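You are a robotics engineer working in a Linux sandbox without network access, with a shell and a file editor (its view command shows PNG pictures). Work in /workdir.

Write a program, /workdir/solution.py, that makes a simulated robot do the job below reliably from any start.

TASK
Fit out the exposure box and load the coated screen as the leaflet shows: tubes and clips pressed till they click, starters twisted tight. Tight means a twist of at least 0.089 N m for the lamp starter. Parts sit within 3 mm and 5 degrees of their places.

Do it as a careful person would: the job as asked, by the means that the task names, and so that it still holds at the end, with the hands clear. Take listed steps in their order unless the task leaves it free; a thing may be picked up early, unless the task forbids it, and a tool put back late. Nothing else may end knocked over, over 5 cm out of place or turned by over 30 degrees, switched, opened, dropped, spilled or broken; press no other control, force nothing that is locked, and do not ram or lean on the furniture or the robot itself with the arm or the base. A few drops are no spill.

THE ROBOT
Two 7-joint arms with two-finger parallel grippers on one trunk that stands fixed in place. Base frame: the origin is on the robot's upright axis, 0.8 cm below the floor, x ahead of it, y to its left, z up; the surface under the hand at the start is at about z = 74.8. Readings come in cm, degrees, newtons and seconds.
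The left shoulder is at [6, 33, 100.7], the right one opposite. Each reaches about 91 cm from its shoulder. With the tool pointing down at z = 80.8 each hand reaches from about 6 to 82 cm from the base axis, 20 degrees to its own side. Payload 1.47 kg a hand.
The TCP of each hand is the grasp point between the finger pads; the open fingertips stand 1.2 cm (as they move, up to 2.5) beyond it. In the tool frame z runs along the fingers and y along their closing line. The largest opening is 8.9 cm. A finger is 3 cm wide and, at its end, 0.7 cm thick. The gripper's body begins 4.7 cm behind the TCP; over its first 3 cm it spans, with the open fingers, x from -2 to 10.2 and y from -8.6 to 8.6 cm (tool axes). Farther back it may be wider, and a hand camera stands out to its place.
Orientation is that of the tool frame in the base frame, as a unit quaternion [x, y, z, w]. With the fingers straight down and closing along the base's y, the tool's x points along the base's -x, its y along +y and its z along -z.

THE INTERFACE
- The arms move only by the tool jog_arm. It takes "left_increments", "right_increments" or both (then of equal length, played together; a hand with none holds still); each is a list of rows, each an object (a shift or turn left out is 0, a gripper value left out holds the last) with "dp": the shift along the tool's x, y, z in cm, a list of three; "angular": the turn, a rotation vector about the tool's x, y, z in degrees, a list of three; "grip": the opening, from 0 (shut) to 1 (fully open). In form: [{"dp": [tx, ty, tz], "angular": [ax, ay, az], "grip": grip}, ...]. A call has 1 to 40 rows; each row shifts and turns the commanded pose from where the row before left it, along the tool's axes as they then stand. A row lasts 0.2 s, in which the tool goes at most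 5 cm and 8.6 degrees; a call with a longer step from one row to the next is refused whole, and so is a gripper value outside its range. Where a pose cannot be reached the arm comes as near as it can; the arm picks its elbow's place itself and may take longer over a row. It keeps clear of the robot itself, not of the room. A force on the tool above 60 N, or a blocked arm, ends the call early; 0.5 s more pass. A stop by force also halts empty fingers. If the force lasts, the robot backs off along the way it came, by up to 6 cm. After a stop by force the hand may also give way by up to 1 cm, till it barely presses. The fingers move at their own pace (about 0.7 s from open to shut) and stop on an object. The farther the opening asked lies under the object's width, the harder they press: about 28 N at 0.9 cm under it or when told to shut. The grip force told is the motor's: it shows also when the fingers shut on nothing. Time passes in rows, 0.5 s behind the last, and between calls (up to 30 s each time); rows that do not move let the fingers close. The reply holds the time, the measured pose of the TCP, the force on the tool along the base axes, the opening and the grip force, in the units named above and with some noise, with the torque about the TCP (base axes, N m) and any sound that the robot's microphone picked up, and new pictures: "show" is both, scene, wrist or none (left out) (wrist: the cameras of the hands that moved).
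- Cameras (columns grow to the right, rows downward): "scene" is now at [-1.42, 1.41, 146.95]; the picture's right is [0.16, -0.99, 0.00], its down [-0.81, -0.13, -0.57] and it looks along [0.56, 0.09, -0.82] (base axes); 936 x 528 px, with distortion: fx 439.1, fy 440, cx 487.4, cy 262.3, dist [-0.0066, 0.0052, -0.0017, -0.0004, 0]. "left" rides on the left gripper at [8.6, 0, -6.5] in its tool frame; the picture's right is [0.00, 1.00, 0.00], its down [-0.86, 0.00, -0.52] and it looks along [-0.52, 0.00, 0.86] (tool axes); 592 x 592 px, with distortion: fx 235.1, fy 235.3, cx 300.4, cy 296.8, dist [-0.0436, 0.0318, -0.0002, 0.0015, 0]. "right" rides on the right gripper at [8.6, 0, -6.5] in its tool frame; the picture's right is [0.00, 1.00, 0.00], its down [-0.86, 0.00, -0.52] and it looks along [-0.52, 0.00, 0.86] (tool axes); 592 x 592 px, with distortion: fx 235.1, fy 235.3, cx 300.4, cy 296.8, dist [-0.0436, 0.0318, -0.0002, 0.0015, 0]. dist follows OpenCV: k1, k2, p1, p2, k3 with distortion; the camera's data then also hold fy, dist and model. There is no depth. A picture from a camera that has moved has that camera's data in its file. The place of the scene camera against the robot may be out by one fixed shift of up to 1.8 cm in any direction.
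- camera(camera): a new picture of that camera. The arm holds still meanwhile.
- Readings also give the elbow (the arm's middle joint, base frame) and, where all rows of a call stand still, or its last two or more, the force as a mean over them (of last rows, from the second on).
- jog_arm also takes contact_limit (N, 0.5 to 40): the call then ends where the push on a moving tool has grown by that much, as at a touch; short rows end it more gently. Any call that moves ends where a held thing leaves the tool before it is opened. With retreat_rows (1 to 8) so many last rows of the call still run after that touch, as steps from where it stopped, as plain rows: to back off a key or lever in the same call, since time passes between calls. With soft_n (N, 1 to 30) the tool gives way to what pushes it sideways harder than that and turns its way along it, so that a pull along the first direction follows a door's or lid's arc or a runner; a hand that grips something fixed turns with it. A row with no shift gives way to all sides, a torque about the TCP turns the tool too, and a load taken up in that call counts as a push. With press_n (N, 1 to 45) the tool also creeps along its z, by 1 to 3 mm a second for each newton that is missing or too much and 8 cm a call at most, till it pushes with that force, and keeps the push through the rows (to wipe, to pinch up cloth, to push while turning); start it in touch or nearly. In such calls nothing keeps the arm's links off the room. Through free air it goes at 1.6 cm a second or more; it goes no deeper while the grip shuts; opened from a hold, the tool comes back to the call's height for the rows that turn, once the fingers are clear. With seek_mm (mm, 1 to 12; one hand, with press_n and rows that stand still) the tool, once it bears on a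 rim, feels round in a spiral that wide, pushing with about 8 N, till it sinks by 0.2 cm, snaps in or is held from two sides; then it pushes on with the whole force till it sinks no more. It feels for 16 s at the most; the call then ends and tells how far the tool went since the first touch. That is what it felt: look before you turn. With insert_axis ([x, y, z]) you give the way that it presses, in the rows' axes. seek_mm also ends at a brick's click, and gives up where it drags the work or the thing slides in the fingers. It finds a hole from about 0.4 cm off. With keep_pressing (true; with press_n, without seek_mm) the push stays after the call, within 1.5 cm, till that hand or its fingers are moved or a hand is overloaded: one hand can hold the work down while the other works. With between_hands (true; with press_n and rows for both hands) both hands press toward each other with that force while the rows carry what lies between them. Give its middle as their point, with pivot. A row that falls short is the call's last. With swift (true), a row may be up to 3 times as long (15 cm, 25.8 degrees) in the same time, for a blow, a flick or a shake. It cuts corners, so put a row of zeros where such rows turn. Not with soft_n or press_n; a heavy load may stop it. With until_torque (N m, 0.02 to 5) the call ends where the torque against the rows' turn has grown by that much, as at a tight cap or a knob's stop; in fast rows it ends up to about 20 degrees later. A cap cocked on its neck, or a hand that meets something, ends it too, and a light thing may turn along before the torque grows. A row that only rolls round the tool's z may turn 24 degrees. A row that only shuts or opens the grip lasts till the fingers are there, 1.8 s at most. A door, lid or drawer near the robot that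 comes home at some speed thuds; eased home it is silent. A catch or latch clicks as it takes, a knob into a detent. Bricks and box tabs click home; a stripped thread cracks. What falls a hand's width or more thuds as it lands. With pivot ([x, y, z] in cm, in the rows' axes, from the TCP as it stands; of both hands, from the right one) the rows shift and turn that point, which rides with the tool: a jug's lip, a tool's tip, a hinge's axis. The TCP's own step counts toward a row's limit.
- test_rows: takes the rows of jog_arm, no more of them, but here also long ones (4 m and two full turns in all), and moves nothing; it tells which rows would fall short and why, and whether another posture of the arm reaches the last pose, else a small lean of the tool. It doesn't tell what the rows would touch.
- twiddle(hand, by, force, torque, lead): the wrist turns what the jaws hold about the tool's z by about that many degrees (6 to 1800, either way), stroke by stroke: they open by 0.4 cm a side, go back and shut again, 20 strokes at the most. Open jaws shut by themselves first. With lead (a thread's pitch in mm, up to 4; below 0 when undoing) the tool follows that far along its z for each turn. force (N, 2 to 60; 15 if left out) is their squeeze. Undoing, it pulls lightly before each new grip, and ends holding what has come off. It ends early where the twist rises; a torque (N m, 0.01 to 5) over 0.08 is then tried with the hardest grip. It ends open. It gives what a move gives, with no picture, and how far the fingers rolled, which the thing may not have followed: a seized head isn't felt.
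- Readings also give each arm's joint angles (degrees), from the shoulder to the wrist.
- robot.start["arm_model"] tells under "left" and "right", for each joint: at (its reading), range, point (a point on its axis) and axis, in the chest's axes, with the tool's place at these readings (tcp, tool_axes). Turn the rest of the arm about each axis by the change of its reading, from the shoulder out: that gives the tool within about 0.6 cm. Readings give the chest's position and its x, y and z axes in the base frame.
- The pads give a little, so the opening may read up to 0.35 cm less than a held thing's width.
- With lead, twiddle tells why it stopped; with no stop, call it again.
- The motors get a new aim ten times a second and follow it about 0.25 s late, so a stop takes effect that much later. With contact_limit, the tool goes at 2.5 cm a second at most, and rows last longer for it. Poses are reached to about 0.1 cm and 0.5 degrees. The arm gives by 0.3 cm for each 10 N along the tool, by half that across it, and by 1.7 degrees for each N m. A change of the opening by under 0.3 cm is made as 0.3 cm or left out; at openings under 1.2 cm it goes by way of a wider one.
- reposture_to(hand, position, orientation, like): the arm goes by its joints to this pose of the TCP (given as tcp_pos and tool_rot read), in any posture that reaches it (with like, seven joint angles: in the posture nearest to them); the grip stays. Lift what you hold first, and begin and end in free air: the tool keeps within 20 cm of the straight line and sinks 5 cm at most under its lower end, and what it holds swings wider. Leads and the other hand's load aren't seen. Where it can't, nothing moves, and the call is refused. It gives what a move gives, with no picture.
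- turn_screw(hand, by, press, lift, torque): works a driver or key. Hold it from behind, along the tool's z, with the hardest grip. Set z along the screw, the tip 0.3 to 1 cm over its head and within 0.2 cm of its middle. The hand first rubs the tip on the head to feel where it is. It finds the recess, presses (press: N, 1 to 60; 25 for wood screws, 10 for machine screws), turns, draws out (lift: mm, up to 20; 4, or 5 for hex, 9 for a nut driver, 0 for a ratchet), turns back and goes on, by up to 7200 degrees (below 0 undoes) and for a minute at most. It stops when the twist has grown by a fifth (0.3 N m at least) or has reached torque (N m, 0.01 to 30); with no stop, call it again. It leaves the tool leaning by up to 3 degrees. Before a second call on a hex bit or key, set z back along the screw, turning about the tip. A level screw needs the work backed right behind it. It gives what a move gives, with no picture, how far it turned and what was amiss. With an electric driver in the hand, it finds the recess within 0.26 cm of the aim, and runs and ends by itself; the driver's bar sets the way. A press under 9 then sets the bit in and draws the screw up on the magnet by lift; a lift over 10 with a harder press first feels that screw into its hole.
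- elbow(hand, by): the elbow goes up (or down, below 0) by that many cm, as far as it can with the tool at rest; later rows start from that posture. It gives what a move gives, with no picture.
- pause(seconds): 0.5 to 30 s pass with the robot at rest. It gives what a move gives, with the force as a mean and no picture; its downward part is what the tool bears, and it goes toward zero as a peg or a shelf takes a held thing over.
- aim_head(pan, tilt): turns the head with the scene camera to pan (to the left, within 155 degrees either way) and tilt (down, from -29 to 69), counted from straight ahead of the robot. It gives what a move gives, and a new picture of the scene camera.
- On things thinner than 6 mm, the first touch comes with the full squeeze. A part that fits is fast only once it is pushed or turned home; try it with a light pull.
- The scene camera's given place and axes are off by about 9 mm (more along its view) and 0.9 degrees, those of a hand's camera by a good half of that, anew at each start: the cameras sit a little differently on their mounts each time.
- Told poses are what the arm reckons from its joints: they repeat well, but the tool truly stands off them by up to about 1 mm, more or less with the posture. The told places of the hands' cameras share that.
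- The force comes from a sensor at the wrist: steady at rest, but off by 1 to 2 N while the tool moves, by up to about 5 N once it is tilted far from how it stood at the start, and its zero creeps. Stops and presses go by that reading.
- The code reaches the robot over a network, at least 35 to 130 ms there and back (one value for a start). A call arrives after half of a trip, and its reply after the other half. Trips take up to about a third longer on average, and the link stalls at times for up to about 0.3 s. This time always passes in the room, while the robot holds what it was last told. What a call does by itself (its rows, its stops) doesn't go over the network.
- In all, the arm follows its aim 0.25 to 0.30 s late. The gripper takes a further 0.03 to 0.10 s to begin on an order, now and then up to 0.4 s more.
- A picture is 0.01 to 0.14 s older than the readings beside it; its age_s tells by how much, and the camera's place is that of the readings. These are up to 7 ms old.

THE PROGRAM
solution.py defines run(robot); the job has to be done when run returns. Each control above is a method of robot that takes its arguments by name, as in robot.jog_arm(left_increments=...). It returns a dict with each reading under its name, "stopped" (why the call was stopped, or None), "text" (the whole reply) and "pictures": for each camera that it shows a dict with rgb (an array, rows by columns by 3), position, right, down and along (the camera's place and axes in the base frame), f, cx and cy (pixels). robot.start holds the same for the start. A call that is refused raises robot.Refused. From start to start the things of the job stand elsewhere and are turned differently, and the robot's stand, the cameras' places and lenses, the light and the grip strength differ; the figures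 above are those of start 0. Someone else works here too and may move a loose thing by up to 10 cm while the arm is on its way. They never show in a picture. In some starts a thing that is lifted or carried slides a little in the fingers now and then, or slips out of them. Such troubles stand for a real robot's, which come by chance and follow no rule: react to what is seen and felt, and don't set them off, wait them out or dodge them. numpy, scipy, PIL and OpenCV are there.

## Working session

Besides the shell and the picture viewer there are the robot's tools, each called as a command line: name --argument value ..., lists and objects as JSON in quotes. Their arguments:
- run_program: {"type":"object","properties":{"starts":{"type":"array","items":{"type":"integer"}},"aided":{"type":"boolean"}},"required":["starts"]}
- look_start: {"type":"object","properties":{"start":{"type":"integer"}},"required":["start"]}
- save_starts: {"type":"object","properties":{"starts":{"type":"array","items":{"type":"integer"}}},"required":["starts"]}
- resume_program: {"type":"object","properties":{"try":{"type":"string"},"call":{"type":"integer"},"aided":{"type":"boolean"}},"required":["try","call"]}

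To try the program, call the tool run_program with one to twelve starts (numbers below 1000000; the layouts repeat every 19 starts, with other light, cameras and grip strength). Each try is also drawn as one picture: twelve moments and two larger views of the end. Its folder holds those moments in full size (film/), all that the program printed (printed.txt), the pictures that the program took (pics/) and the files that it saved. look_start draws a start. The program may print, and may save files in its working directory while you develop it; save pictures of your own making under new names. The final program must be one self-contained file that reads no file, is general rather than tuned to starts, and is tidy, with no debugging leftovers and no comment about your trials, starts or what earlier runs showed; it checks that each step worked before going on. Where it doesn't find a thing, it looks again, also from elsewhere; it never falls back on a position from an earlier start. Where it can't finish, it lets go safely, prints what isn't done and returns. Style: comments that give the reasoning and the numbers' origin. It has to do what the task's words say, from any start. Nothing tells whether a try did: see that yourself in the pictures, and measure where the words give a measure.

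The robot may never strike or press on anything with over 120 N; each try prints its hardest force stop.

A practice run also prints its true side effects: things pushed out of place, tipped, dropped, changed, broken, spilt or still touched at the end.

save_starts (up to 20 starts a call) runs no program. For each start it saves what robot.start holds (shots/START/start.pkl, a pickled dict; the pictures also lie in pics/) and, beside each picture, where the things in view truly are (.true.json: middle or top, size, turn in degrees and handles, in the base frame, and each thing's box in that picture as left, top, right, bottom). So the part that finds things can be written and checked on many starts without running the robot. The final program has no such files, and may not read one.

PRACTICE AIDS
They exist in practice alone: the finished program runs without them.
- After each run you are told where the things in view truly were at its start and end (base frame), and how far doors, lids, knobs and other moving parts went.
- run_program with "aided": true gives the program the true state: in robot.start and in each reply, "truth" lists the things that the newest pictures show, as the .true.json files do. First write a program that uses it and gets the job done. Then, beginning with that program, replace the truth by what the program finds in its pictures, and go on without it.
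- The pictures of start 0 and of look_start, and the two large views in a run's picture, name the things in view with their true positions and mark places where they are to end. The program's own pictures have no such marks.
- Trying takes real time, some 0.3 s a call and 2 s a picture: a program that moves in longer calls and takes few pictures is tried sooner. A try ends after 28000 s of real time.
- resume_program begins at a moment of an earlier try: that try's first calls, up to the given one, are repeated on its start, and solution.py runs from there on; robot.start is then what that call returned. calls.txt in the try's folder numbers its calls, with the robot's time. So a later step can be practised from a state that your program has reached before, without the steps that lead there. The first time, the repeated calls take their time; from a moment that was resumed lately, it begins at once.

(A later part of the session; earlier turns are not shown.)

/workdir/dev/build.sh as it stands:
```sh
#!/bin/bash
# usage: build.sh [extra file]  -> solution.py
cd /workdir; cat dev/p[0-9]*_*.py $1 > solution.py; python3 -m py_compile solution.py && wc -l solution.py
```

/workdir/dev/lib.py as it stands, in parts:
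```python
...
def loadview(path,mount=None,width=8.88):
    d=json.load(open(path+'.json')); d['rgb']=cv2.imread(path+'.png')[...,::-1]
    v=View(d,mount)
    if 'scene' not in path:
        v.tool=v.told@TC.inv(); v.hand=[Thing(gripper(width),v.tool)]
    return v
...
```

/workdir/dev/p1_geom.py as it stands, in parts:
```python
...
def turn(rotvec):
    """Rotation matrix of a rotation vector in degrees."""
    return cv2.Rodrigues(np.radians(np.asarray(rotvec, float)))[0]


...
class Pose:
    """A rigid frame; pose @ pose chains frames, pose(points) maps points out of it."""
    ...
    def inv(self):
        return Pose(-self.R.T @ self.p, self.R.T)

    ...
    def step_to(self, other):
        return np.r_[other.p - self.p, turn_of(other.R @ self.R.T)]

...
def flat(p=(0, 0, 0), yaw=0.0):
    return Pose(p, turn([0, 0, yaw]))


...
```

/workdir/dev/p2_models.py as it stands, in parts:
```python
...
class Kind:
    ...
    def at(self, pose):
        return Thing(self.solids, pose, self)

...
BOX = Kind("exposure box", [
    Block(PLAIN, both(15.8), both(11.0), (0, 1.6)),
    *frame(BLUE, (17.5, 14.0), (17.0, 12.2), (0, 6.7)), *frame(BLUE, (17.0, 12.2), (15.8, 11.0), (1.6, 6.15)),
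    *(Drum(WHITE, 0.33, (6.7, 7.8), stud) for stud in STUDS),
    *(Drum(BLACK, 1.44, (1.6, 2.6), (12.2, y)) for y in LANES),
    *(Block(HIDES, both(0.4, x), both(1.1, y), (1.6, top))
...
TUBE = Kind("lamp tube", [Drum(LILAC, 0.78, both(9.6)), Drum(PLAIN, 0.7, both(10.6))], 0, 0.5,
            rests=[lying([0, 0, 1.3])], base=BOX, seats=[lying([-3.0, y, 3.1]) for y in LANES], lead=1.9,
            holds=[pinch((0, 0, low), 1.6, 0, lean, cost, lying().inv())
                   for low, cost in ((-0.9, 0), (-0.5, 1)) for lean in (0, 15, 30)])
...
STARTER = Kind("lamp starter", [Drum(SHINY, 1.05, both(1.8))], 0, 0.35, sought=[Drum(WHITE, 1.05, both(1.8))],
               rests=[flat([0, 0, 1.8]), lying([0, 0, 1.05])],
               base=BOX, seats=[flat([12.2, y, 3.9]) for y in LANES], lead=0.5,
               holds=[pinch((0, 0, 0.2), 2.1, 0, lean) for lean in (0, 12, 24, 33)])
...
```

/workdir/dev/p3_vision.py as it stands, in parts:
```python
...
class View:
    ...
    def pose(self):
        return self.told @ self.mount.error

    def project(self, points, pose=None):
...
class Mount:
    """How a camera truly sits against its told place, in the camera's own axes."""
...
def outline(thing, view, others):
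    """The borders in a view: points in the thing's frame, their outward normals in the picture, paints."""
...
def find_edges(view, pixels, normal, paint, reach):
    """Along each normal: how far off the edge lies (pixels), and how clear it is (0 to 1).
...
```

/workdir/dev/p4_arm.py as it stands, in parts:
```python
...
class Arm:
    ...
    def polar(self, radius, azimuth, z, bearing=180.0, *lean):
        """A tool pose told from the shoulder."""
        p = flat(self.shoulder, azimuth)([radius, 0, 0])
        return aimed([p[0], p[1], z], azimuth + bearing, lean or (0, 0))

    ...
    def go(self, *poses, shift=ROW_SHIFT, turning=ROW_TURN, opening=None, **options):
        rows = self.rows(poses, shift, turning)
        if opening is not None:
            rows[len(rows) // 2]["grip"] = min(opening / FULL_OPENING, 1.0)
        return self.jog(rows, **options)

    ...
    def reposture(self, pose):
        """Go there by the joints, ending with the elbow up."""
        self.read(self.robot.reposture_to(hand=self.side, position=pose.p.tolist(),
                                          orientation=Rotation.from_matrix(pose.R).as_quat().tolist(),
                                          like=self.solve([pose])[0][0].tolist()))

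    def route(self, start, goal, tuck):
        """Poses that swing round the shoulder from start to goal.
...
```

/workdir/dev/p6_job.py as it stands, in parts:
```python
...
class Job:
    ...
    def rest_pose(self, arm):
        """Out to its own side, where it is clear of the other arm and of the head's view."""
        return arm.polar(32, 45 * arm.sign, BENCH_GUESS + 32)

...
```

```bash
cd /workdir; wc runs/020_start0/log.txt; head -150 runs/020_start0/log.txt | cut -c1-170
```

```text
  532  7451 41139 runs/020_start0/log.txt
[0 0]  survey
[0 0]   reposture P[ 28.63 -55.62 106.3 ]
[1 3]   reposture P[ 28.63  55.64 106.3 ]
[3 8]   find exposure box 1 [0.8  0.24 0.16 0.14 0.1  0.09]
[3 8]   find leaflet 1 [0.85 0.49 0.46 0.44 0.4  0.37]
[17 42]   calibrate left  
[17 42]    fit exposure box 5 step [ 0.13 -0.32 -0.27 -0.    0.    0.09] share 0.79 err [0.05 0.09 0.07]
[17 42]    fit exposure box 5 step [ 0.  0. -0. -0.  0. -0.] share 0.80 err [0.05 0.09 0.07]
[17 42]    fit exposure box 5 step [ 0.   -0.   -0.   -0.    0.   -0.01] share 0.69 err [0.05 0.09 0.07]
[17 42]    fit exposure box 5 step [ 0.  0. -0. -0.  0.  0.] share 0.81 err [0.05 0.09 0.06]
[17 42]    => [-0.22  0.13  0.32] [ 0.18  0.4  -0.28] box [46.55 22.09 74.86] -6.1 err [0.05 0.09 0.06]
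[33 86]   calibrate right  
[33 86]    fit exposure box 5 step [-0.03  0.01 -0.03 -0.    0.   -0.03] share 0.82 err [0.02 0.1  0.04]
[33 86]    fit exposure box 5 step [-0.    0.   -0.01 -0.   -0.   -0.01] share 0.83 err [0.01 0.1  0.03]
[33 86]    fit exposure box 5 step [-0.    0.   -0.01 -0.   -0.   -0.01] share 0.70 err [0.02 0.1  0.03]
[33 86]    fit exposure box 5 step [-0.    0.   -0.01 -0.   -0.   -0.01] share 0.84 err [0.01 0.1  0.03]
[33 86]    => [ 0.42 -0.46 -0.36] [-0.34  0.03 -0.36] box [46.51 22.1  74.83] -6.1 err [0.01 0.1  0.03]
[33 86]   review 
[33 86]    find coated screen 1 [0.83 0.54 0.46 0.45 0.38 0.34]
[33 86]    find acrylic pane 1 [0.87 0.41 0.4  0.13 0.11 0.09]
[33 86]    find pressure pad 1 [0.86 0.27 0.27 0.23 0.22 0.2 ]
[33 86]    find lamp tube 3 [0.79 0.75 0.75 0.73 0.69 0.65 0.6 ]
[33 86]    find pane clip 4 [0.81 0.81 0.8  0.74 0.73 0.49 0.29]
[33 86]    find steel weight 2 [0.67 0.62 0.18 0.16 0.16 0.12 0.1 ]
[33 86]    find lamp starter 3 [0.73 0.71 0.56 0.39 0.36 0.29 0.25]
[33 86]    => 
    coated screen@[67.52 64.85 75.47] ax [ 0.04 -0.    1.  ]
    acrylic pane@[35.32 63.04 75.46] ax [0. 0. 1.]
    pressure pad@[ 65.39 -19.32  75.49] ax [0. 0. 1.]
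    lamp tube@[ 38.05 -11.28  76.78] ax [-0.01 -1.    0.  ]
    lamp tube@[ 33.33 -11.27  76.76] ax [-0.01 -1.    0.  ]
    lamp tube@[ 28.63 -11.24  76.79] ax [-0.01 -1.    0.  ]
    pane clip@[ 50.59 -16.53  75.46] ax [ 0. -0.  1.]
    pane clip@[ 54.74 -31.53  74.87] ax [-0.  0.  1.]
    pane clip@[ 42.7  -15.61  75.45] ax [-0. -0.  1.]
    pane clip@[ 44.05 -22.83  75.39] ax [-0.  0.  1.]
    steel weight@[50.35 -0.84 75.58] ax [0. 0. 1.]
    steel weight@[50.34 -8.88 75.53] ax [-0. -0.  1.]
    lamp starter@[44.14 -5.28 77.17] ax [-0.  0.  1.]
    lamp starter@[ 55.26 -17.57  76.53] ax [ 0.92 -0.4  -0.  ]
    lamp starter@[45.11 -8.93 76.62] ax [ 0.18 -0.98 -0.09]
[33 86]  ===== lamp tube
[33 86]  pick lamp tube@[ 33.33 -11.27  76.76] opt(left c0.8 lean0 op3.2 [ 33.33 -11.27  76.76])
[36 111]   fit lamp tube 1 step [ 0.06 -0.04  0.   -0.07  0.    0.28] share 0.99 err [-0.01 -0.01  0.06] tilt 10
[38 115]   fit lamp tube 1 step [ 0.05 -0.   -0.02  0.24 -0.   -0.08] share 0.99 err [ 0.04 -0.01  0.04] tilt 10
[38 115]   fit lamp tube 2 step [-0.01  0.01  0.1  -0.3   0.01 -0.01] share 0.98 err [0.03 0.01 0.14] tilt 10
[46 123]   close_on left lamp tube@[ 33.43 -11.29  76.84] 
[47 124]    => w 1.56 F [0.4 0.  0.1] j [ 35.  27.  24. 117. -17.  39. -21.]
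[48 125]  place opt(left c0.4 lean0 op3.2 [43.53 22.42 77.93]) P[-3.   0.   3.1]
[50 130]   fit lamp tube 1 step [-0.01  0.01 -0.01 -0.02 -0.15 -0.14] share 0.83 err [0.05 0.01 0.07] tilt 7
[50 130]   fit exposure box 1 step [ 0.05 -0.04  0.03 -0.    0.    0.06] share 0.81 err [0.06 0.06 0.06]
[52 133]   fit lamp tube 1 step [-0.04  0.   -0.01 -0.02 -0.22 -0.14] share 0.76 err [ 0.01 -0.02  0.08] tilt 7
[52 133]   fit exposure box 2 step [-0.    0.    0.01  0.    0.   -0.  ] share 0.77 err [0.06 0.06 0.06]
[56 137]   seat_tube left P[43.6  22.37 79.58]
[56 137]    press P[43.6  22.37 79.58] 3.00
[68 151]     heard: snap
[68 151]     => 0.06 F [-1.3 -0.3  2. ] click True
[68 151]    press P[43.6  22.37 79.58] 26.00
[68 151]     => 0.06 F [-1.3 -0.3  2. ] click True
[68 151]    => True off [-0.02  0.01  0.06] F [-1.3 -0.3  2. ] M [-0.02  0.   -0.01]
[70 153]   check_seated left lamp tube@[43.56 22.39 78.03] P[-3.   0.   3.1] P[-3.   0.   3.1]
[73 156]    fit exposure box 2 step [ 0.    0.01 -0.01  0.    0.   -0.01] share 0.82 err [0.06 0.07 0.05]
[73 156]    fit lamp tube 2 step [0.02 0.02 0.02 0.   0.04 0.04] share 0.97 err [0.1  0.01 0.08] tilt 7
[73 156]  pick lamp tube@[ 38.05 -11.28  76.78] opt(left c0.7 lean0 op3.2 [ 38.05 -11.28  76.78])
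[75 161]   fit lamp tube 1 step [ 0.07 -0.02 -0.01  0.01  0.    0.15] share 0.97 err [0.12 0.   0.07] tilt 11
[77 166]   fit lamp tube 1 step [ 0.   -0.02 -0.02  0.11 -0.   -0.01] share 1.00 err [ 0.13 -0.02  0.05] tilt 11
[77 166]   fit lamp tube 2 step [ 0.    0.01 -0.   -0.06  0.01  0.03] share 0.98 err [ 0.13 -0.01  0.05] tilt 11
[85 174]   close_on left lamp tube@[ 38.13 -11.31  76.75] 
[86 175]    => w 1.56 F [ 0.3 -0.2  0.1] j [ 31.  32.  24. 109. -18.  43. -24.]
[87 176]  place opt(left c2.1 lean0 op3.2 [42.92 16.23 77.95]) P[-3.  -6.2  3.1]
[89 180]   fit lamp tube 1 step [ 0.03  0.02 -0.01  0.02  0.17  0.31] share 0.84 err [0.01 0.07 0.05] tilt 11
[89 180]   fit exposure box 1 step [-0.03  0.03 -0.    0.    0.   -0.02] share 0.87 err [0.03 0.1  0.05]
[91 184]   fit lamp tube 1 step [ 0.02 -0.01 -0.01  0.01  0.08  0.04] share 0.84 err [0.06 0.02 0.02] tilt 11
[91 184]   fit exposure box 2 step [ 0.01 -0.    0.   -0.    0.    0.05] share 0.87 err [0.03 0.1  0.05]
[95 188]   seat_tube left P[42.77 16.25 79.56]
[95 188]    press P[42.77 16.25 79.56] 3.00
[109 204]     => -0.03 F [-1.1  0.6  5.3] click False
[109 204]    press P[42.77 16.25 79.56] 26.00
[111 206]     heard: snap
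[111 206]     => -0.02 F [-3.  -0.  11.3] click True
[111 206]    => True off [ 0.08 -0.02 -0.02] F [-3.  -0.  11.3] M [ 0.09  0.2  -0.03]
[118 215]   check_seated left lamp tube@[42.95 16.25 77.94] P[-3.  -6.2  3.1] P[-3.  -6.2  3.1]
[121 218]    fit exposure box 2 step [ 0.02 -0.    0.01 -0.   -0.   -0.03] share 0.89 err [0.05 0.1  0.06]
[121 218]    fit lamp tube 2 step [ 0.01  0.    0.05 -0.01 -0.06  0.16] share 0.85 err [0.03 0.05 0.11] tilt 11
[121 218]  pick lamp tube@[ 28.63 -11.24  76.79] opt(left c0.6 lean0 op3.2 [ 28.63 -11.24  76.79])
[123 223]   fit lamp tube 1 step [ 0.11 -0.03 -0.   -0.09  0.    0.17] share 0.99 err [0.14 0.03 0.09] tilt 11
[125 228]   fit lamp tube 1 step [-0.02 -0.02 -0.03 -0.01  0.   -0.09] share 0.99 err [0.12 0.01 0.06] tilt 11
[125 228]   fit lamp tube 2 step [-0.    0.   -0.02  0.08  0.01  0.  ] share 0.99 err [0.12 0.01 0.04] tilt 11
[131 234]   close_on left lamp tube@[ 28.72 -11.29  76.74] 
[132 234]    => w 1.56 F [ 0.4 -0.  -0.1] j [ 35.  25.  29. 121. -19.  39. -14.]
[133 236]  place opt(left c2.2 lean0 op3.2 [44.23 28.58 77.96]) P[-3.   6.2  3.1]
[135 241]   fit lamp tube 1 step [ 0.03  0.   -0.01  0.02  0.15  0.04] share 0.85 err [0.02 0.04 0.03] tilt 8
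[135 241]   fit exposure box 1 step [-0.01 -0.04  0.02 -0.    0.    0.04] share 0.88 err [0.04 0.06 0.08]
[137 244]   fit lamp tube 1 step [-0.02 -0.   -0.    0.02  0.19  0.06] share 0.85 err [0.02 0.06 0.03] tilt 8
[137 244]   fit exposure box 2 step [-0.01 -0.01  0.   -0.    0.   -0.  ] share 0.86 err [0.04 0.05 0.08]
[141 248]   seat_tube left P[44.22 28.52 79.64]
[141 248]    press P[44.22 28.52 79.64] 3.00
[155 264]     heard: snap
[155 264]     => -0.07 F [-1.5   0.89  5.  ] click True
[155 264]    press P[44.22 28.52 79.64] 26.00
[155 264]     => -0.07 F [-1.5   0.89  5.  ] click True
[155 264]    => True off [ 0.03  0.01 -0.07] F [-1.5   0.89  5.  ] M [-0.02  0.12 -0.01]
[161 271]   check_seated left lamp tube@[44.23 28.56 77.93] P[-3.   6.2  3.1] P[-3.   6.2  3.1]
[164 274]    fit exposure box 2 step [-0.01  0.02  0.01 -0.    0.    0.03] share 0.90 err [0.02 0.07 0.09]
[164 274]    fit lamp tube 2 step [ 0.04  0.04 -0.    0.01  0.08  0.21] share 0.90 err [0.02 0.09 0.09] tilt 9
[164 274]  ===== lamp starter
[164 274]  pick lamp starter@[44.14 -5.28 77.17] opt(left c0.1 lean0 op3.7 [44.14 -5.28 77.17])
[166 282]   fit lamp starter 1 step [-0.07  0.08 -0.    0.6   0.43  0.  ] share 0.65 err [-0.03  0.1  -0.03]
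[168 286]   fit lamp starter 1 step [ 0.08  0.01 -0.01  0.55 -0.03 -0.  ] share 0.81 err [ 0.04  0.11 -0.04]
[168 286]   fit lamp starter 2 step [-0.   -0.01  0.06  1.84  0.46  0.01] share 0.76 err [0.04 0.1  0.02]
[174 292]   close_on left lamp starter@[44.14 -5.2  77.22] 
[175 293]    => w 2.13 F [0.  0.1 0.2] j [ 24.  28.  23. 111. -16.  44. -19.]
[176 294]  place opt(left c1.2 lean0 op2.7 [58.01 14.63 78.79]) P[12.2 -6.2  3.9]
[178 299]   fit lamp starter 1 step [ 0.01  0.   -0.   -0.03  0.03  0.  ] share 0.29 err [-0.02  0.07 -0.01] tilt 1
[178 299]   fit lamp starter 1 step [ 0.61  0.28  0.62 -4.38 10.01  0.08] share 0.66 err [0.57 0.35 0.6 ] tilt 1
[178 299]   fit exposure box 1 step [-0.    0.02 -0.03 -0.    0.   -0.06] share 0.89 err [0.02 0.09 0.06]
[179 303]   STOPPED jog_arm stopped in row 14 (left hand): the force on the tool changed by as much as was asked; the commanded pose now lies on the row's line, as far al
[180 304]   fit lamp starter 1 step [-0.04 -0.   -0.   -0.11  0.24 -0.  ] share 0.74 err [0.49 0.29 0.71] tilt 10
[180 304]   fit exposure box 2 step [ 0.02 -0.01  0.   -0.   -0.   -0.02] share 0.86 err [0.04 0.08 0.06]
[184 308]   seat_starter left P[57.06 14.18 80.64]
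[184 308]    press P[57.06 14.18 80.64] 3.00
[187 311]     => 0.82 F [1.82 1.13 3.88] click False
[187 311]    feel_for_hole left 8.00
[188 317]     STOPPED jog_arm stopped in row 3 (left hand): it sank and bears again, or is held from two sides; the commanded pose is now the measured one
[188 317]     seek: ['stopped in row 3 (left hand): it sank and bears again, or is held from two sides; the commanded pose is now the measured one']
[189 318]    => False off [0.46 0.14 0.73] F [-6.    0.04 -0.56] M [-0.07  0.19 -0.01]
[197 328]   fit lamp starter 1 step [ 0.07  0.03  0.01  0.02 -0.    0.  ] share 0.46 err [0.56 0.3  0.74] tilt 2
[197 328]   fit exposure box 1 step [-0.07 -0.03  0.01 -0.   -0.   -0.18] share 0.90 err [-0.03  0.05  0.07]
[198 331]   STOPPED jog_arm stopped in row 13 (left hand): the force on the tool changed by as much as was asked; the commanded pose now lies on the row's line, as far al
[199 332]   fit lamp starter 1 step [ 0.03  0.02  0.01 -0.07  0.03 -0.  ] share 0.50 err [0.6  0.26 0.79] tilt 1
[199 332]   fit exposure box 2 step [ 0.   -0.01 -0.   -0.   -0.   -0.02] share 0.88 err [-0.02  0.05  0.07]
[203 336]   seat_starter left P[56.87 14.06 80.63]
[203 336]    press P[56.87 14.06 80.63] 3.00
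[205 338]     => 1.30 F [-0.65  0.91  4.5 ] click False
[205 338]    feel_for_hole left 8.00
[206 343]     seek: []
[207 344]    => False off [-0.41 -0.4   1.28] F [ 1.37 -2.71 -4.9 ] M [-0.06 -0.05  0.  ]
[212 350]   fit lamp starter 1 step [ 0.01  0.02  0.01 -0.04 -0.03 -0.  ] share 0.47 err [0.65 0.28 0.75] tilt 1
[212 350]   fit exposure box 1 step [-0.   -0.   -0.02 -0.   -0.    0.01] share 0.90 err [-0.03  0.04  0.05]
[213 354]   STOPPED jog_arm stopped in row 13 (left hand): the force on the tool changed by as much as was asked; the commanded pose now lies on the row's line, as far al
[214 355]   fit lamp starter 1 step [ 0.   -0.01  0.    0.13  0.06 -0.  ] share 0.47 err [0.66 0.29 0.75] tilt 1
[214 355]   fit exposure box 2 step [ 0.01 -0.    0.01  0.   -0.   -0.01] share 0.87 err [-0.02  0.04  0.06]
[218 359]   seat_starter left P[56.98 14.1  80.62]
[218 359]    press P[56.98 14.1  80.62] 3.00
[219 360]     => 1.27 F [-0.42 -0.4   3.9 ] click False
[219 360]    feel_for_hole left 8.00
[220 365]     seek: []
[221 366]    => False off [-0.4  -0.79  1.3 ] F [ 2.74 -4.62 -4.51] M [-0.12 -0.06 -0.03]
[226 372]   fit lamp starter 1 step [-0.01  0.01  0.   -0.04 -0.05  0.  ] share 0.43 err [0.61 0.37 0.72]
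[226 372]   fit lamp starter 1 step [ 0.12  0.06  0.14  1.22 -2.97  0.01] share 0.49 err [0.74 0.42 0.86]
```

```bash
cd /workdir && ls runs/020_start0 runs/020_start0/pics | head -30; ls runs/020_start0/pics | wc -l; du -sh runs/020_start0; sed -n 150,532p runs/020_start0/log.txt | grep -v "fit exposure box" | grep -v "press P" | cut -c1-150 | sed -n 30,140p
```

```text
runs/020_start0:
calls.txt
film
film.png
log.txt
pics
printed.txt
solution.py

runs/020_start0/pics:
000_left.json
000_left.png
000_right.json
000_right.png
000_scene.json
000_scene.png
004_scene.json
004_scene.png
007_left.json
007_left.png
010_left.json
010_left.png
012_left.json
012_left.png
015_left.json
015_left.png
017_left.json
017_left.png
020_left.json
020_left.png
216
59M	runs/020_start0
[281 494]   review  
[281 494]    fit pane clip 3 step [ 0.04 -0.04 -0.02  0.25  2.14  0.01] share 0.87 err [ 0.06  0.02 -0.  ]
[281 494]    fit pane clip 3 step [ 0.02  0.    0.04  0.45 -0.16  0.02] share 0.85 err [0.06 0.06 0.06]
[281 494]    fit pane clip 3 step [-0.   -0.01  0.01  0.27  0.57  0.01] share 0.93 err [0.01 0.07 0.01]
[281 494]    fit pane clip 3 step [ 0.04 -0.02  0.08  0.46  0.41  0.01] share 0.89 err [0.09 0.04 0.02]
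[281 494]    fit steel weight 3 step [ 0.02  0.01 -0.02  0.09  0.47  0.02] share 0.56 err [0.1  0.06 0.08]
[281 494]    fit steel weight 3 step [ 0.04  0.03 -0.07 -0.08  0.49  0.02] share 0.64 err [ 0.11  0.05 -0.02]
[281 494]    fit lamp starter 2 step [-0.01  0.2   0.13  0.75  1.71 -0.18] share 0.70 err [-0.05  0.03  0.16] tilt 90
[281 494]    fit lamp starter 3 step [ 0.17 -0.04 -0.02 -0.9  -0.35  1.99] share 0.79 err [-0.02  0.03  0.1 ] tilt 90
[281 494]    fit lamp starter 3 step [-0.42  0.63 -0.47  0.74  0.21  0.01] share 0.77 err [-0.01  0.04  0.24]
[281 494]    => 
    coated screen@[67.52 64.85 75.47] ax [ 0.04 -0.    1.  ]
    acrylic pane@[35.32 63.04 75.46] ax [0. 0. 1.]
    pressure pad@[ 65.39 -19.32  75.49] ax [0. 0. 1.]
    pane clip@[ 50.62 -16.57  75.45] ax [ 0. -0.  1.]
    pane clip@[ 54.76 -31.53  74.91] ax [0. 0. 1.]
    pane clip@[ 42.7  -15.62  75.46] ax [-0.  0.  1.]
    pane clip@[ 44.08 -22.85  75.47] ax [ 0. -0.  1.]
    steel weight@[50.38 -0.83 75.56] ax [ 0. -0.  1.]
    steel weight@[50.38 -8.85 75.46] ax [0. 0. 1.]
    lamp starter@[ 55.25 -17.37  76.66] ax [ 0.92 -0.4  -0.  ]
    lamp starter@[45.28 -8.97 76.6 ] ax [ 0.22 -0.98 -0.  ]
    lamp starter@[ 32.99 -10.86  77.44] ax [-0. -0.  1.]
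[281 494]  pick lamp starter@[ 32.99 -10.86  77.44] opt(left c0.0 lean0 op3.7 [ 32.99 -10.86  77.44])
[284 509]   fit lamp starter 1 step [ 0.18 -0.07 -0.01 -0.04  0.45  0.  ] share 0.55 err [ 0.17 -0.03  0.23]
[286 513]   fit lamp starter 1 step [-0.07 -0.09 -0.    0.67  0.68  0.  ] share 0.54 err [ 0.1  -0.12  0.23]
[286 513]   fit lamp starter 2 step [-0.1   0.13 -0.13  0.92  1.98  0.01] share 0.63 err [0.   0.01 0.09]
[294 521]   close_on left lamp starter@[ 33.   -10.89  77.29] 
[295 522]    => w 2.13 F [-0.2  0.2  0.4] j [ 40.  23.  19. 118. -11.  40.   5.]
[296 523]  place opt(left c1.2 lean0 op2.7 [59.29 26.83 78.78]) P[12.2  6.2  3.9]
[298 528]   fit lamp starter 1 step [ 0.03  0.01 -0.   -0.01 -0.   -0.  ] share 0.27 err [0.12 0.09 0.11]
[298 528]   fit lamp starter 1 step [-0.34 -0.15 -0.33  0.87 -1.69  0.01] share 0.40 err [-0.25 -0.07 -0.22]
[298 528]   TROUBLE the lamp starter does not sit right in the fingers
[298 528]  empty_hands
[300 538]   STOPPED jog_arm stopped in row 26 (left hand): the force on the tool changed by as much as was asked; the commanded pose now lies on the r
[302 541]  look_again lamp starter
[309 560]   review  
[309 560]    fit pane clip 3 step [-0.09 -0.04 -0.08  0.54  3.11  0.01] share 0.86 err [-0.02 -0.02 -0.08]
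[309 560]    fit pane clip 3 step [-0.09 -0.05 -0.09  0.12 -1.49  0.01] share 0.83 err [-0.05  0.02 -0.03]
[309 560]    fit pane clip 3 step [-0.09 -0.02 -0.02  0.65  0.41  0.01] share 0.92 err [-0.08  0.05 -0.01]
[309 560]    fit pane clip 3 step [-0.09 -0.03 -0.05 -0.03  1.25  0.01] share 0.89 err [ 0.01  0.02 -0.03]
[309 560]    fit steel weight 3 step [-0.09  0.04 -0.19  1.02  1.32  0.02] share 0.54 err [ 0.05  0.05 -0.11]
[309 560]    fit steel weight 3 step [-0.03 -0.04 -0.02 -0.14 -0.16  0.02] share 0.62 err [ 0.04  0.02 -0.03]
[309 560]    fit lamp starter 3 step [ 0.05 -0.1  -0.11  1.14  2.6   0.38] share 0.80 err [ 0.01 -0.07  0.05] tilt 90
[309 560]    fit lamp starter 3 step [-0.08  0.   -0.04  3.96  0.88 -0.83] share 0.73 err [-0.1   0.03  0.06] tilt 90
[309 560]    fit lamp starter 3 step [-0.11  0.05 -0.14  1.23 -0.6   0.  ] share 0.87 err [-0.06  0.02 -0.04]
[309 560]    => 
    coated screen@[67.52 64.85 75.47] ax [ 0.04 -0.    1.  ]
    acrylic pane@[35.32 63.04 75.46] ax [0. 0. 1.]
    pressure pad@[ 65.39 -19.32  75.49] ax [0. 0. 1.]
    pane clip@[ 50.53 -16.61  75.37] ax [ 0. -0.  1.]
    pane clip@[ 54.68 -31.58  74.82] ax [-0. -0.  1.]
    pane clip@[ 42.61 -15.64  75.44] ax [-0.  0.  1.]
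    pane clip@[ 43.99 -22.88  75.42] ax [0. 0. 1.]
    steel weight@[50.28 -0.79 75.37] ax [ 0. -0.  1.]
    steel weight@[50.35 -8.89 75.44] ax [-0.  0.  1.]
    lamp starter@[ 55.31 -17.47  76.55] ax [ 0.92 -0.4   0.  ]
    lamp starter@[45.2  -8.97 76.56] ax [ 0.2  -0.98 -0.  ]
    lamp starter@[ 33.24 -11.28  77.16] ax [-0. -0.  1.]
[309 560]  pick lamp starter@[ 33.24 -11.28  77.16] opt(left c0.0 lean0 op3.7 [ 33.24 -11.28  77.16])
[312 576]   fit lamp starter 1 step [ 0.02  0.01 -0.01  0.11  0.79  0.  ] share 0.68 err [-0.04  0.03 -0.05]
[314 580]   fit lamp starter 1 step [-0.02  0.06 -0.01  1.1   0.72  0.  ] share 0.74 err [-0.06  0.09 -0.06]
[314 580]   fit lamp starter 2 step [ 0.04 -0.06  0.06  0.02  1.21  0.03] share 0.68 err [-0.02  0.03  0.  ]
[322 588]   close_on left lamp starter@[ 33.28 -11.27  77.2 ] 
[323 589]    => w 2.13 F [-0.   -0.5   0.01] j [ 41.  24.  18. 117. -10.  41.   5.]
[324 590]  place opt(left c1.2 lean0 op2.7 [59.29 26.83 78.78]) P[12.2  6.2  3.9]
[326 595]   fit lamp starter 1 step [-0.01 -0.   -0.   -0.01  0.04 -0.  ] share 0.27 err [-0.02  0.06 -0.06]
[326 595]   fit lamp starter 1 step [-0.25 -0.11 -0.22  0.54 -1.02  0.  ] share 0.45 err [-0.26 -0.05 -0.28]
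[328 599]   fit lamp starter 1 step [ 0.03  0.01  0.    0.07 -0.05  0.  ] share 0.53 err [-0.26 -0.14 -0.26] tilt 1
[332 603]   seat_starter left P[59.53 26.94 81.8 ]
[337 609]     => 0.29 F [-1.2 -0.3  4.1] click False
[361 636]    => False off [-0.2  -0.31  0.26] F [0.29 0.81 5.2 ] M [-0.14 -0.05  0.  ]
[363 639]   turn_over left
[363 639]    hand_over left 
[365 643]     fit lamp starter 1 step [-0.   -0.02  0.01 -0.08 -0.01  0.01] share 0.50 err [-0.04 -0.02 -0.3 ] tilt 42
[370 654]     close_on right lamp starter@[45.06  2.38 95.6 ] 
[371 655]      => w 2.07 F [-1.4 -0.1  0.5] j [-74. -63.  76. 130. 104. 104.  67.]
[373 657]    set_down opt(right c1.8 lean0 op3.7 [ 38.05 -11.28  76.53])
[376 668]     fit lamp starter 1 step [-0.11 -0.    0.01 -0.   -0.09  0.12] share 0.15 err [ 0.05 -0.03 -0.2 ] tilt 89
[376 668]     fit lamp starter 1 step [ 0.1   0.01  0.55 -0.06 -5.23 -0.2 ] share 0.56 err [ 0.26 -0.02  0.34] tilt 89
[378 673]     fit lamp starter 1 step [ 0.03  0.   -0.01 -0.   -0.23 -0.05] share 0.51 err [0.36 0.04 0.27] tilt 84
[385 680]      => 0.56 F [-0.7   1.09  2.8 ] click False
[387 682]  pick lamp starter@[ 55.31 -17.47  76.55] opt(right c0.4 lean0 op3.7 [ 55.31 -17.47  76.55])
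[389 688]   fit lamp starter 1 step [-0.02  0.01  0.   -0.19 -0.43  0.15] share 0.89 err [-0.01 -0.05  0.05] tilt 90
[391 693]   fit lamp starter 1 step [-0.03  0.08 -0.01 -0.8  -1.87  0.15] share 0.73 err [-0.04  0.03  0.04] tilt 90
[391 693]   fit lamp starter 2 step [ 0.07 -0.03  0.09 -1.47 -3.4   0.37] share 0.86 err [ 0.03 -0.01  0.13] tilt 90
[397 699]   close_on right lamp starter@[ 55.33 -17.41  76.63] 
[398 700]    => w 2.13 F [-0.2  0.2 -0.3] j [-95. -86.  90. 113.  87.  83.  -5.]
[399 701]  hand_over right 
[401 706]   fit lamp starter 1 step [ 0.    0.04  0.05 -0.15  0.   -0.  ] share 0.46 err [-0.09 -0.06  0.05] tilt 37
[406 717]   close_on left lamp starter@[45.01  2.34 95.85] 
[407 718]    => w 2.13 F [2.65 0.94 0.33] j [   2.   -7.   21.  131.   55.   52. -102.]
[409 721]  place opt(left c1.2 lean0 op2.7 [57.88 14.47 78.83]) P[12.2 -6.2  3.9]
[412 731]   fit lamp starter 1 step [-0.03 -0.01  0.    0.02  0.02 -0.  ] share 0.29 err [0.03 0.08 0.03] tilt 6
[412 731]   fit lamp starter 1 step [ 0.93  0.41  0.81 -1.81  4.18  0.02] share 0.61 err [1.   0.5  0.84] tilt 6
[413 735]   STOPPED jog_arm stopped in row 15 (left hand): the force on the tool changed by as much as was asked; the commanded pose now lies on the r
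[414 736]   fit lamp starter 1 step [ 0.01  0.02  0.   -0.03  0.06  0.  ] share 0.49 err [0.94 0.43 0.9 ] tilt 1
[418 740]   seat_starter left P[56.88 14.05 80.54]
[420 742]     => 1.40 F [-1.87  0.94  6.3 ] click False
[420 742]    feel_for_hole left 8.00
[421 759]     seek: []
[422 760]    => False off [ 0.11 -0.12  1.41] F [ 1.48 -2.42 -9.52] M [-0.18 -0.02 -0.01]
[426 764]   fit lamp starter 1 step [-0.01  0.01  0.   -0.05 -0.01 -0.  ] share 0.60 err [0.95 0.43 0.91]
[427 768]   STOPPED jog_arm stopped in row 13 (left hand): the force on the tool changed by as much as was asked; the commanded pose now lies on the r
[428 769]   fit lamp starter 1 step [ 0.02 -0.    0.    0.09  0.07  0.  ] share 0.52 err [1.01 0.5  0.9 ]
[432 773]   seat_starter left P[56.94 14.04 80.53]
[434 775]     => 1.40 F [-0.02 -0.02  4.12] click False
[434 775]    feel_for_hole left 8.00
[435 792]     seek: []
[436 793]    => False off [ 0.08 -0.16  1.4 ] F [  2.83  -2.23 -10.33] M [-0.14 -0.1  -0.02]
[440 798]   fit lamp starter 1 step [-0.02 -0.01  0.    0.   -0.02 -0.  ] share 0.55 err [0.94 0.47 0.86]
```

```bash
cd /workdir && mkdir -p data/r20 && cp runs/020_start0/pics/* data/r20/ && ls data/r20/*.png | xargs -n1 basename | tr '\n' ' ' | sed 's/.png//g'; cat > dev/mont.py <<'EOF'
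"""mont.py out.png x0,y0,x1,y1 scale cols files..."""
import sys,cv2,numpy as np,os
out,box,k,cols,*fs=sys.argv[1:]; x0,y0,x1,y1=map(int,box.split(',')); k=float(k); cols=int(cols); ims=[]
for f in fs:
    im=cv2.imread(f)[y0:y1,x0:x1]; im=cv2.resize(im,None,fx=k,fy=k,interpolation=cv2.INTER_CUBIC if k>1 else cv2.INTER_AREA)
    im=np.ascontiguousarray(im); cv2.putText(im,os.path.basename(f)[:-4],(3,14),0,0.45,(0,0,255),1); ims.append(im)
while len(ims)%cols: ims.append(ims[0]*0)
cv2.imwrite(out,np.vstack([np.hstack(ims[i:i+cols]) for i in range(0,len(ims),cols)]))
EOF
```

```text
000_left 000_right 000_scene 004_scene 007_left 010_left 012_left 015_left 017_left 020_left 022_left 027_right 031_right 033_right 037_right 039_right 042_right 044_right 049_left 051_left 065_left 068_left 090_left 092_left 094_left 097_left 111_left 113_left 144_left 146_left 148_left 151_left 162_left 164_left 191_left 193_left 195_left 198_left 209_left 211_left 229_left 231_left 245_left 248_left 260_left 263_left 277_left 279_left 290_left 292_left 316_right 318_right 320_right 324_left 326_left 338_left 346_right 348_right 350_right 354_left 356_left 368_left 370_left 409_left 421_right 423_right 434_right 436_right 447_right 458_left 460_left 473_left 475_left 488_left 490_left 506_left 515_right 517_right 519_right 522_left 526_right 528_right 530_right 533_left 538_right 541_right 543_right 546_left 551_right 553_right 555_right 559_left 564_right 566_right 568_right 571_left 577_right 579_right 581_right 584_left 589_right 591_right 593_right 597_left 602_right 604_right 606_right 609_left 
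```

```bash
cd /workdir && python3 dev/mont.py tmp/a.png 200,220,400,420 2.2 3 data/r20/{198_left,209_left,211_left,409_left,421_right,447_right}.png
```

```text
(no output)
```

View /workdir/tmp/a.png

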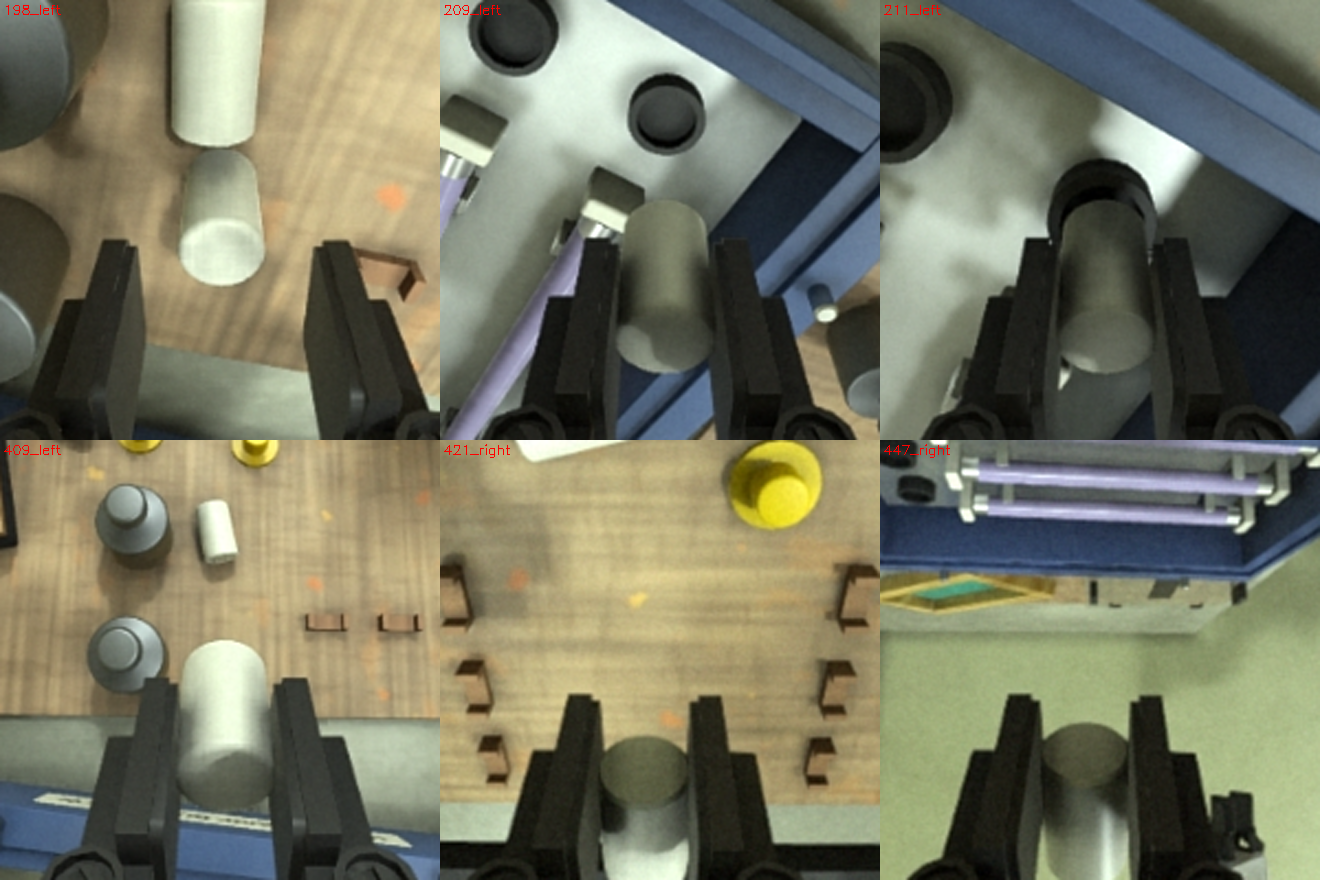

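```bash
cd /workdir && export OMP_NUM_THREADS=1 OPENBLAS_NUM_THREADS=1 && cat > /tmp/t5.py <<'EOF'
import sys; sys.path.insert(0,'/workdir/dev')
from lib import *
m=Mount(); m.error=Pose([-0.22,0.13,0.32],turn([0.18,0.4,-0.28]))
box=BOX.at(flat([46.52,22.09,74.86],-6.1)); tubes=[TUBE.at(box.pose@s) for s in TUBE.seats]
ims=[]
for f in ('209_left','211_left','409_left'):
    v=loadview('data/r20/'+f,m,2.13)
    st=STARTER.at(v.tool@STARTER.holds[0].tool.inv())
    l,n,p=outline(st,v,[box]+tubes); px=v.project(st.pose(l)); off,cl=find_edges(v,px,n,p,2)
    k=4; im=cv2.resize(v.rgb[...,::-1].astype(np.uint8),None,fx=k,fy=k,interpolation=cv2.INTER_CUBIC)
    for q,nn,o,c in zip(px,n,off,cl):
        cv2.circle(im,tuple(((q+.5)*k).astype(int)),1,(0,0,255),-1)
        if c>0.5: cv2.circle(im,tuple(((q+o*nn+.5)*k).astype(int)),1,(0,255,0),-1)
    ims.append(im[290*k:410*k,250*k:360*k]); print(len(l),np.unique(p,return_counts=True),cl.mean())
cv2.imwrite('tmp/a.png',np.hstack(ims))
EOF
python3 /tmp/t5.py
```

```text
64 (array([4, 6, 8]), array([20, 24, 20])) 0.7517152454331517
69 (array([4, 6]), array([22, 47])) 0.8956342111117598
70 (array([4, 6, 8]), array([39, 24,  7])) 0.8830424100841794
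```

View /workdir/tmp/a.png

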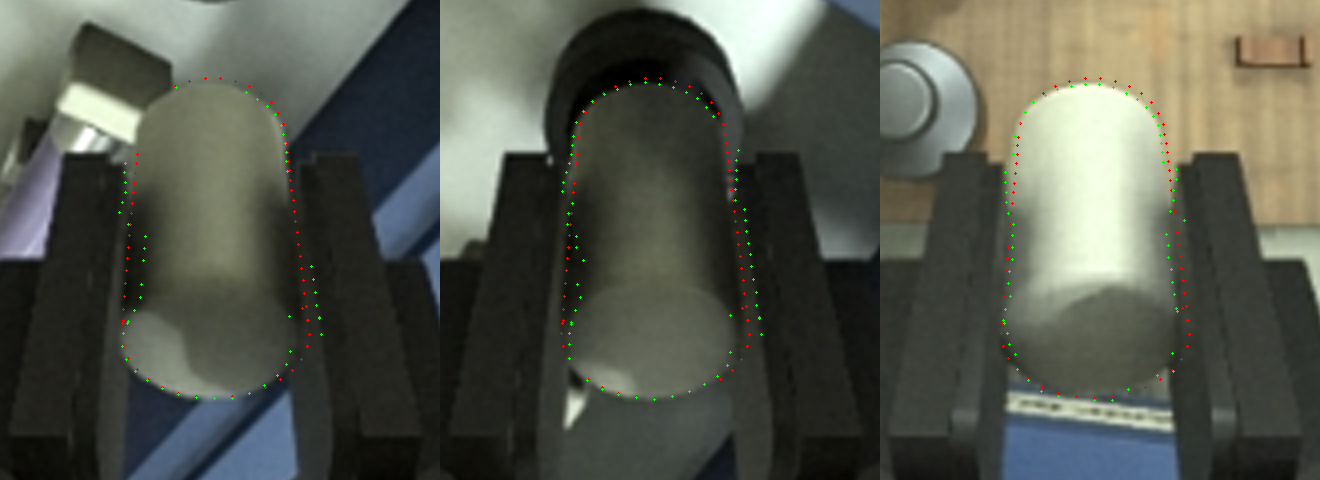

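```bash
cd /workdir && grep -n "TROUBLE\|reposture\|pick \|REFUSED" runs/020_start0/log.txt | cut -c1-150 | tail -32; grep -n STOPPED runs/020_start0/log.txt | cut -c1-260 | tail -3; grep -A12 "^\[4[5-9][0-9] [0-9]*\]  pick" runs/020_start0/log.txt | cut -c1-150 | head -30; tail -5 runs/020_start0/calls.txt; sed -n 1,12p runs/020_start0/calls.txt
```

```text
2:[0 0]   reposture P[ 28.63 -55.62 106.3 ]
3:[1 3]   reposture P[ 28.63  55.64 106.3 ]
43:[33 86]  pick lamp tube@[ 33.33 -11.27  76.76] opt(left c0.8 lean0 op3.2 [ 33.33 -11.27  76.76])
64:[73 156]  pick lamp tube@[ 38.05 -11.28  76.78] opt(left c0.7 lean0 op3.2 [ 38.05 -11.28  76.78])
85:[121 218]  pick lamp tube@[ 28.63 -11.24  76.79] opt(left c0.6 lean0 op3.2 [ 28.63 -11.24  76.79])
107:[164 274]  pick lamp starter@[44.14 -5.28 77.17] opt(left c0.1 lean0 op3.7 [44.14 -5.28 77.17])
184:[265 454]   TROUBLE the lamp starter does not go home
211:[281 494]  pick lamp starter@[ 32.99 -10.86  77.44] opt(left c0.0 lean0 op3.7 [ 32.99 -10.86  77.44])
220:[298 528]   TROUBLE the lamp starter does not sit right in the fingers
247:[309 560]  pick lamp starter@[ 33.24 -11.28  77.16] opt(left c0.0 lean0 op3.7 [ 33.24 -11.28  77.16])
274:[387 682]  pick lamp starter@[ 55.31 -17.47  76.55] opt(right c0.4 lean0 op3.7 [ 55.31 -17.47  76.55])
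322:[458 828]   TROUBLE the box is not where it was
347:[470 862]  pick lamp starter@[ 28.33 -10.8   77.75] opt(left c0.0 lean0 op3.7 [ 28.33 -10.8   77.75])
349:[473 877]   TROUBLE the lamp starter is not where it was
373:[480 896]  pick lamp starter@[ 28.32 -10.77  77.19] opt(left c0.0 lean0 op3.7 [ 28.32 -10.77  77.19])
375:[485 916]   TROUBLE something is in the hand's way
399:[492 936]  pick lamp starter@[ 28.31 -10.76  77.18] opt(left c0.0 lean0 op3.7 [ 28.31 -10.76  77.18])
401:[497 955]   TROUBLE something is in the hand's way
425:[504 974]  pick lamp starter@[ 28.34 -10.76  77.2 ] opt(left c0.0 lean0 op3.7 [ 28.34 -10.76  77.2 ])
427:[509 993]   TROUBLE something is in the hand's way
451:[516 1013]  pick lamp starter@[ 28.3  -10.79  77.19] opt(left c0.0 lean0 op3.7 [ 28.3  -10.79  77.19])
453:[521 1032]   TROUBLE something is in the hand's way
477:[528 1052]  pick lamp starter@[ 28.3  -10.78  77.17] opt(left c0.0 lean0 op3.7 [ 28.3  -10.78  77.17])
479:[533 1071]   TROUBLE something is in the hand's way
503:[540 1090]  pick lamp starter@[ 28.31 -10.76  77.17] opt(left c0.0 lean0 op3.7 [ 28.31 -10.76  77.17])
505:[545 1109]   TROUBLE something is in the hand's way
529:[552 1129]  pick lamp starter@[ 28.32 -10.77  77.17] opt(left c0.0 lean0 op3.7 [ 28.32 -10.77  77.17])
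531:[557 1148]   TROUBLE something is in the hand's way
310:[441 801]   STOPPED jog_arm stopped in row 13 (left hand): the force on the tool changed by as much as was asked; the commanded pose now lies on the row's line, as far along as the tool got
317:[449 817]     STOPPED jog_arm stopped in row 3 (left hand): it sank and bears again, or is held from two sides; the commanded pose is now the measured one
324:[460 838]   STOPPED jog_arm stopped in row 27 (left hand): the force on the tool changed by as much as was asked; the commanded pose now lies on the row's line, as far along as the tool got
[470 862]  pick lamp starter@[ 28.33 -10.8   77.75] opt(left c0.0 lean0 op3.7 [ 28.33 -10.8   77.75])
[473 877]   fit lamp starter 1 step [ 0.3   0.02 -0.01 -0.21  0.11  0.01] share 0.33 err [0.23 0.02 0.54]
[473 877]   TROUBLE the lamp starter is not where it was
[473 877]  empty_hands
[473 877]  look_again lamp starter
[480 896]   review  
[480 896]    fit pane clip 3 step [-0.05 -0.    0.06  0.07  2.13  0.01] share 0.80 err [-0.07 -0.06 -0.  ]
[480 896]    fit pane clip 3 step [-0.04 -0.01  0.04  0.63  3.01  0.01] share 0.84 err [-0.06 -0.01 -0.01]
[480 896]    fit pane clip 3 step [-0.03  0.02  0.04  0.1   1.81  0.  ] share 0.88 err [ 0.01 -0.01 -0.02]
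[480 896]    fit steel weight 2 step [ 0.02 -0.02  0.01  0.48  0.15  0.01] share 0.58 err [ 0.04 -0.01 -0.07]
[480 896]    fit lamp starter 3 step [ 0.03 -0.01 -0.02  0.5   0.12  0.06] share 0.66 err [-0.03 -0.07 -0.04] tilt 90
[480 896]    fit lamp starter 3 step [-0.01  0.01 -0.07 -0.02  3.13 -1.46] share 0.78 err [-0.12 -0.02  0.02] tilt 90
[480 896]    find lamp starter 1 [0.94 0.87 0.58 0.56 0.52 0.5  0.43]
--
[480 896]  pick lamp starter@[ 28.32 -10.77  77.19] opt(left c0.0 lean0 op3.7 [ 28.32 -10.77  77.19])
[483 912]   fit lamp starter 1 step [ 0.02  0.05 -0.01  0.66  1.45 -0.  ] share 0.59 err [-0.06  0.08 -0.03]
[485 916]   TROUBLE something is in the hand's way
[485 916]  empty_hands
[485 916]  look_again lamp starter
[492 936]   review  
[492 936]    fit pane clip 3 step [ 0.03  0.01 -0.02  0.25  1.81  0.01] share 0.80 err [-0.05 -0.05 -0.02]
[492 936]    fit pane clip 3 step [ 0.03  0.01 -0.02  0.2   1.93  0.01] share 0.84 err [-0.05  0.01 -0.03]
[492 936]    fit pane clip 3 step [ 0.02  0.01 -0.   -0.13  1.69  0.  ] share 0.89 err [ 0.02  0.   -0.03]
[492 936]    fit steel weight 2 step [ 0.01  0.03 -0.01  0.39  0.1   0.01] share 0.55 err [ 0.04  0.02 -0.07]
[492 936]    fit lamp starter 3 step [-0.02  0.   -0.    0.91  0.21  0.49] share 0.74 err [-0.05 -0.07 -0.04] tilt 90
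[492 936]    fit lamp starter 3 step [ 0.02  0.01 -0.01  0.05  2.83 -0.26] share 0.76 err [-0.1  -0.01  0.  ] tilt 90
[492 936]    fit lamp starter 3 step [-0.02 -0.04  0.    1.33 -0.36  0.01] share 0.92 err [-0.09  0.04 -0.02]
--
[492 936]  pick lamp starter@[ 28.31 -10.76  77.18] opt(left c0.0 lean0 op3.7 [ 28.31 -10.76  77.18])
[495 951]   fit lamp starter 1 step [ 0.06  0.01 -0.01  0.67  0.9  -0.  ] share 0.54 err [-0.02  0.05 -0.03]
554 1143.2 s jog_arm
555 1144.0 s jog_arm
556 1146.6 s jog_arm
557 1148.1 s jog_arm
558 1154.1 s jog_arm
1 3.4 s reposture_to
2 6.9 s reposture_to
3 8.1 s aim_head
4 16.0 s jog_arm
5 16.7 s jog_arm
6 21.7 s jog_arm
7 22.5 s jog_arm
8 25.6 s jog_arm
9 26.4 s jog_arm
10 30.2 s jog_arm
11 30.9 s jog_arm
12 34.1 s jog_arm
```

```bash
cd /workdir && cat > dev/x9.py <<'EOF'

np.set_printoptions(linewidth=200, precision=2, suppress=True)
def run(robot):
    job=Job(robot); a=job.arms[0]
    for arm in reversed(job.arms): arm.reposture(job.rest_pose(arm))
    f=open('log.txt','w'); seen=set()
    for r,az in ((49,-55),(49,-63),(49,-70),(60,-60),(60,-66),(68,-56),(68,-62),(40,-60),(40,-68)):
        a.reposture(a.polar(50,-30,105))
        for z in (93,86):
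            goal=a.polar(r,az,z)
            rep=a.go(*a.route(a.pose,goal,99)) if z>90 else a.go(goal,shift=0.5,contact_limit=5)
            print(r,az,z,a.pose.step_to(goal),a.joints.round(),file=f)
            t=[l for l in rep['text'].split('\n') if not re.match('(left|right|time|chest|head)[_ ]',l) or 'short' in l]
            if t: print('    ',' | '.join(t)[:420],file=f)
EOF
dev/build.sh dev/x9.py
```

```text
1554 solution.py
```

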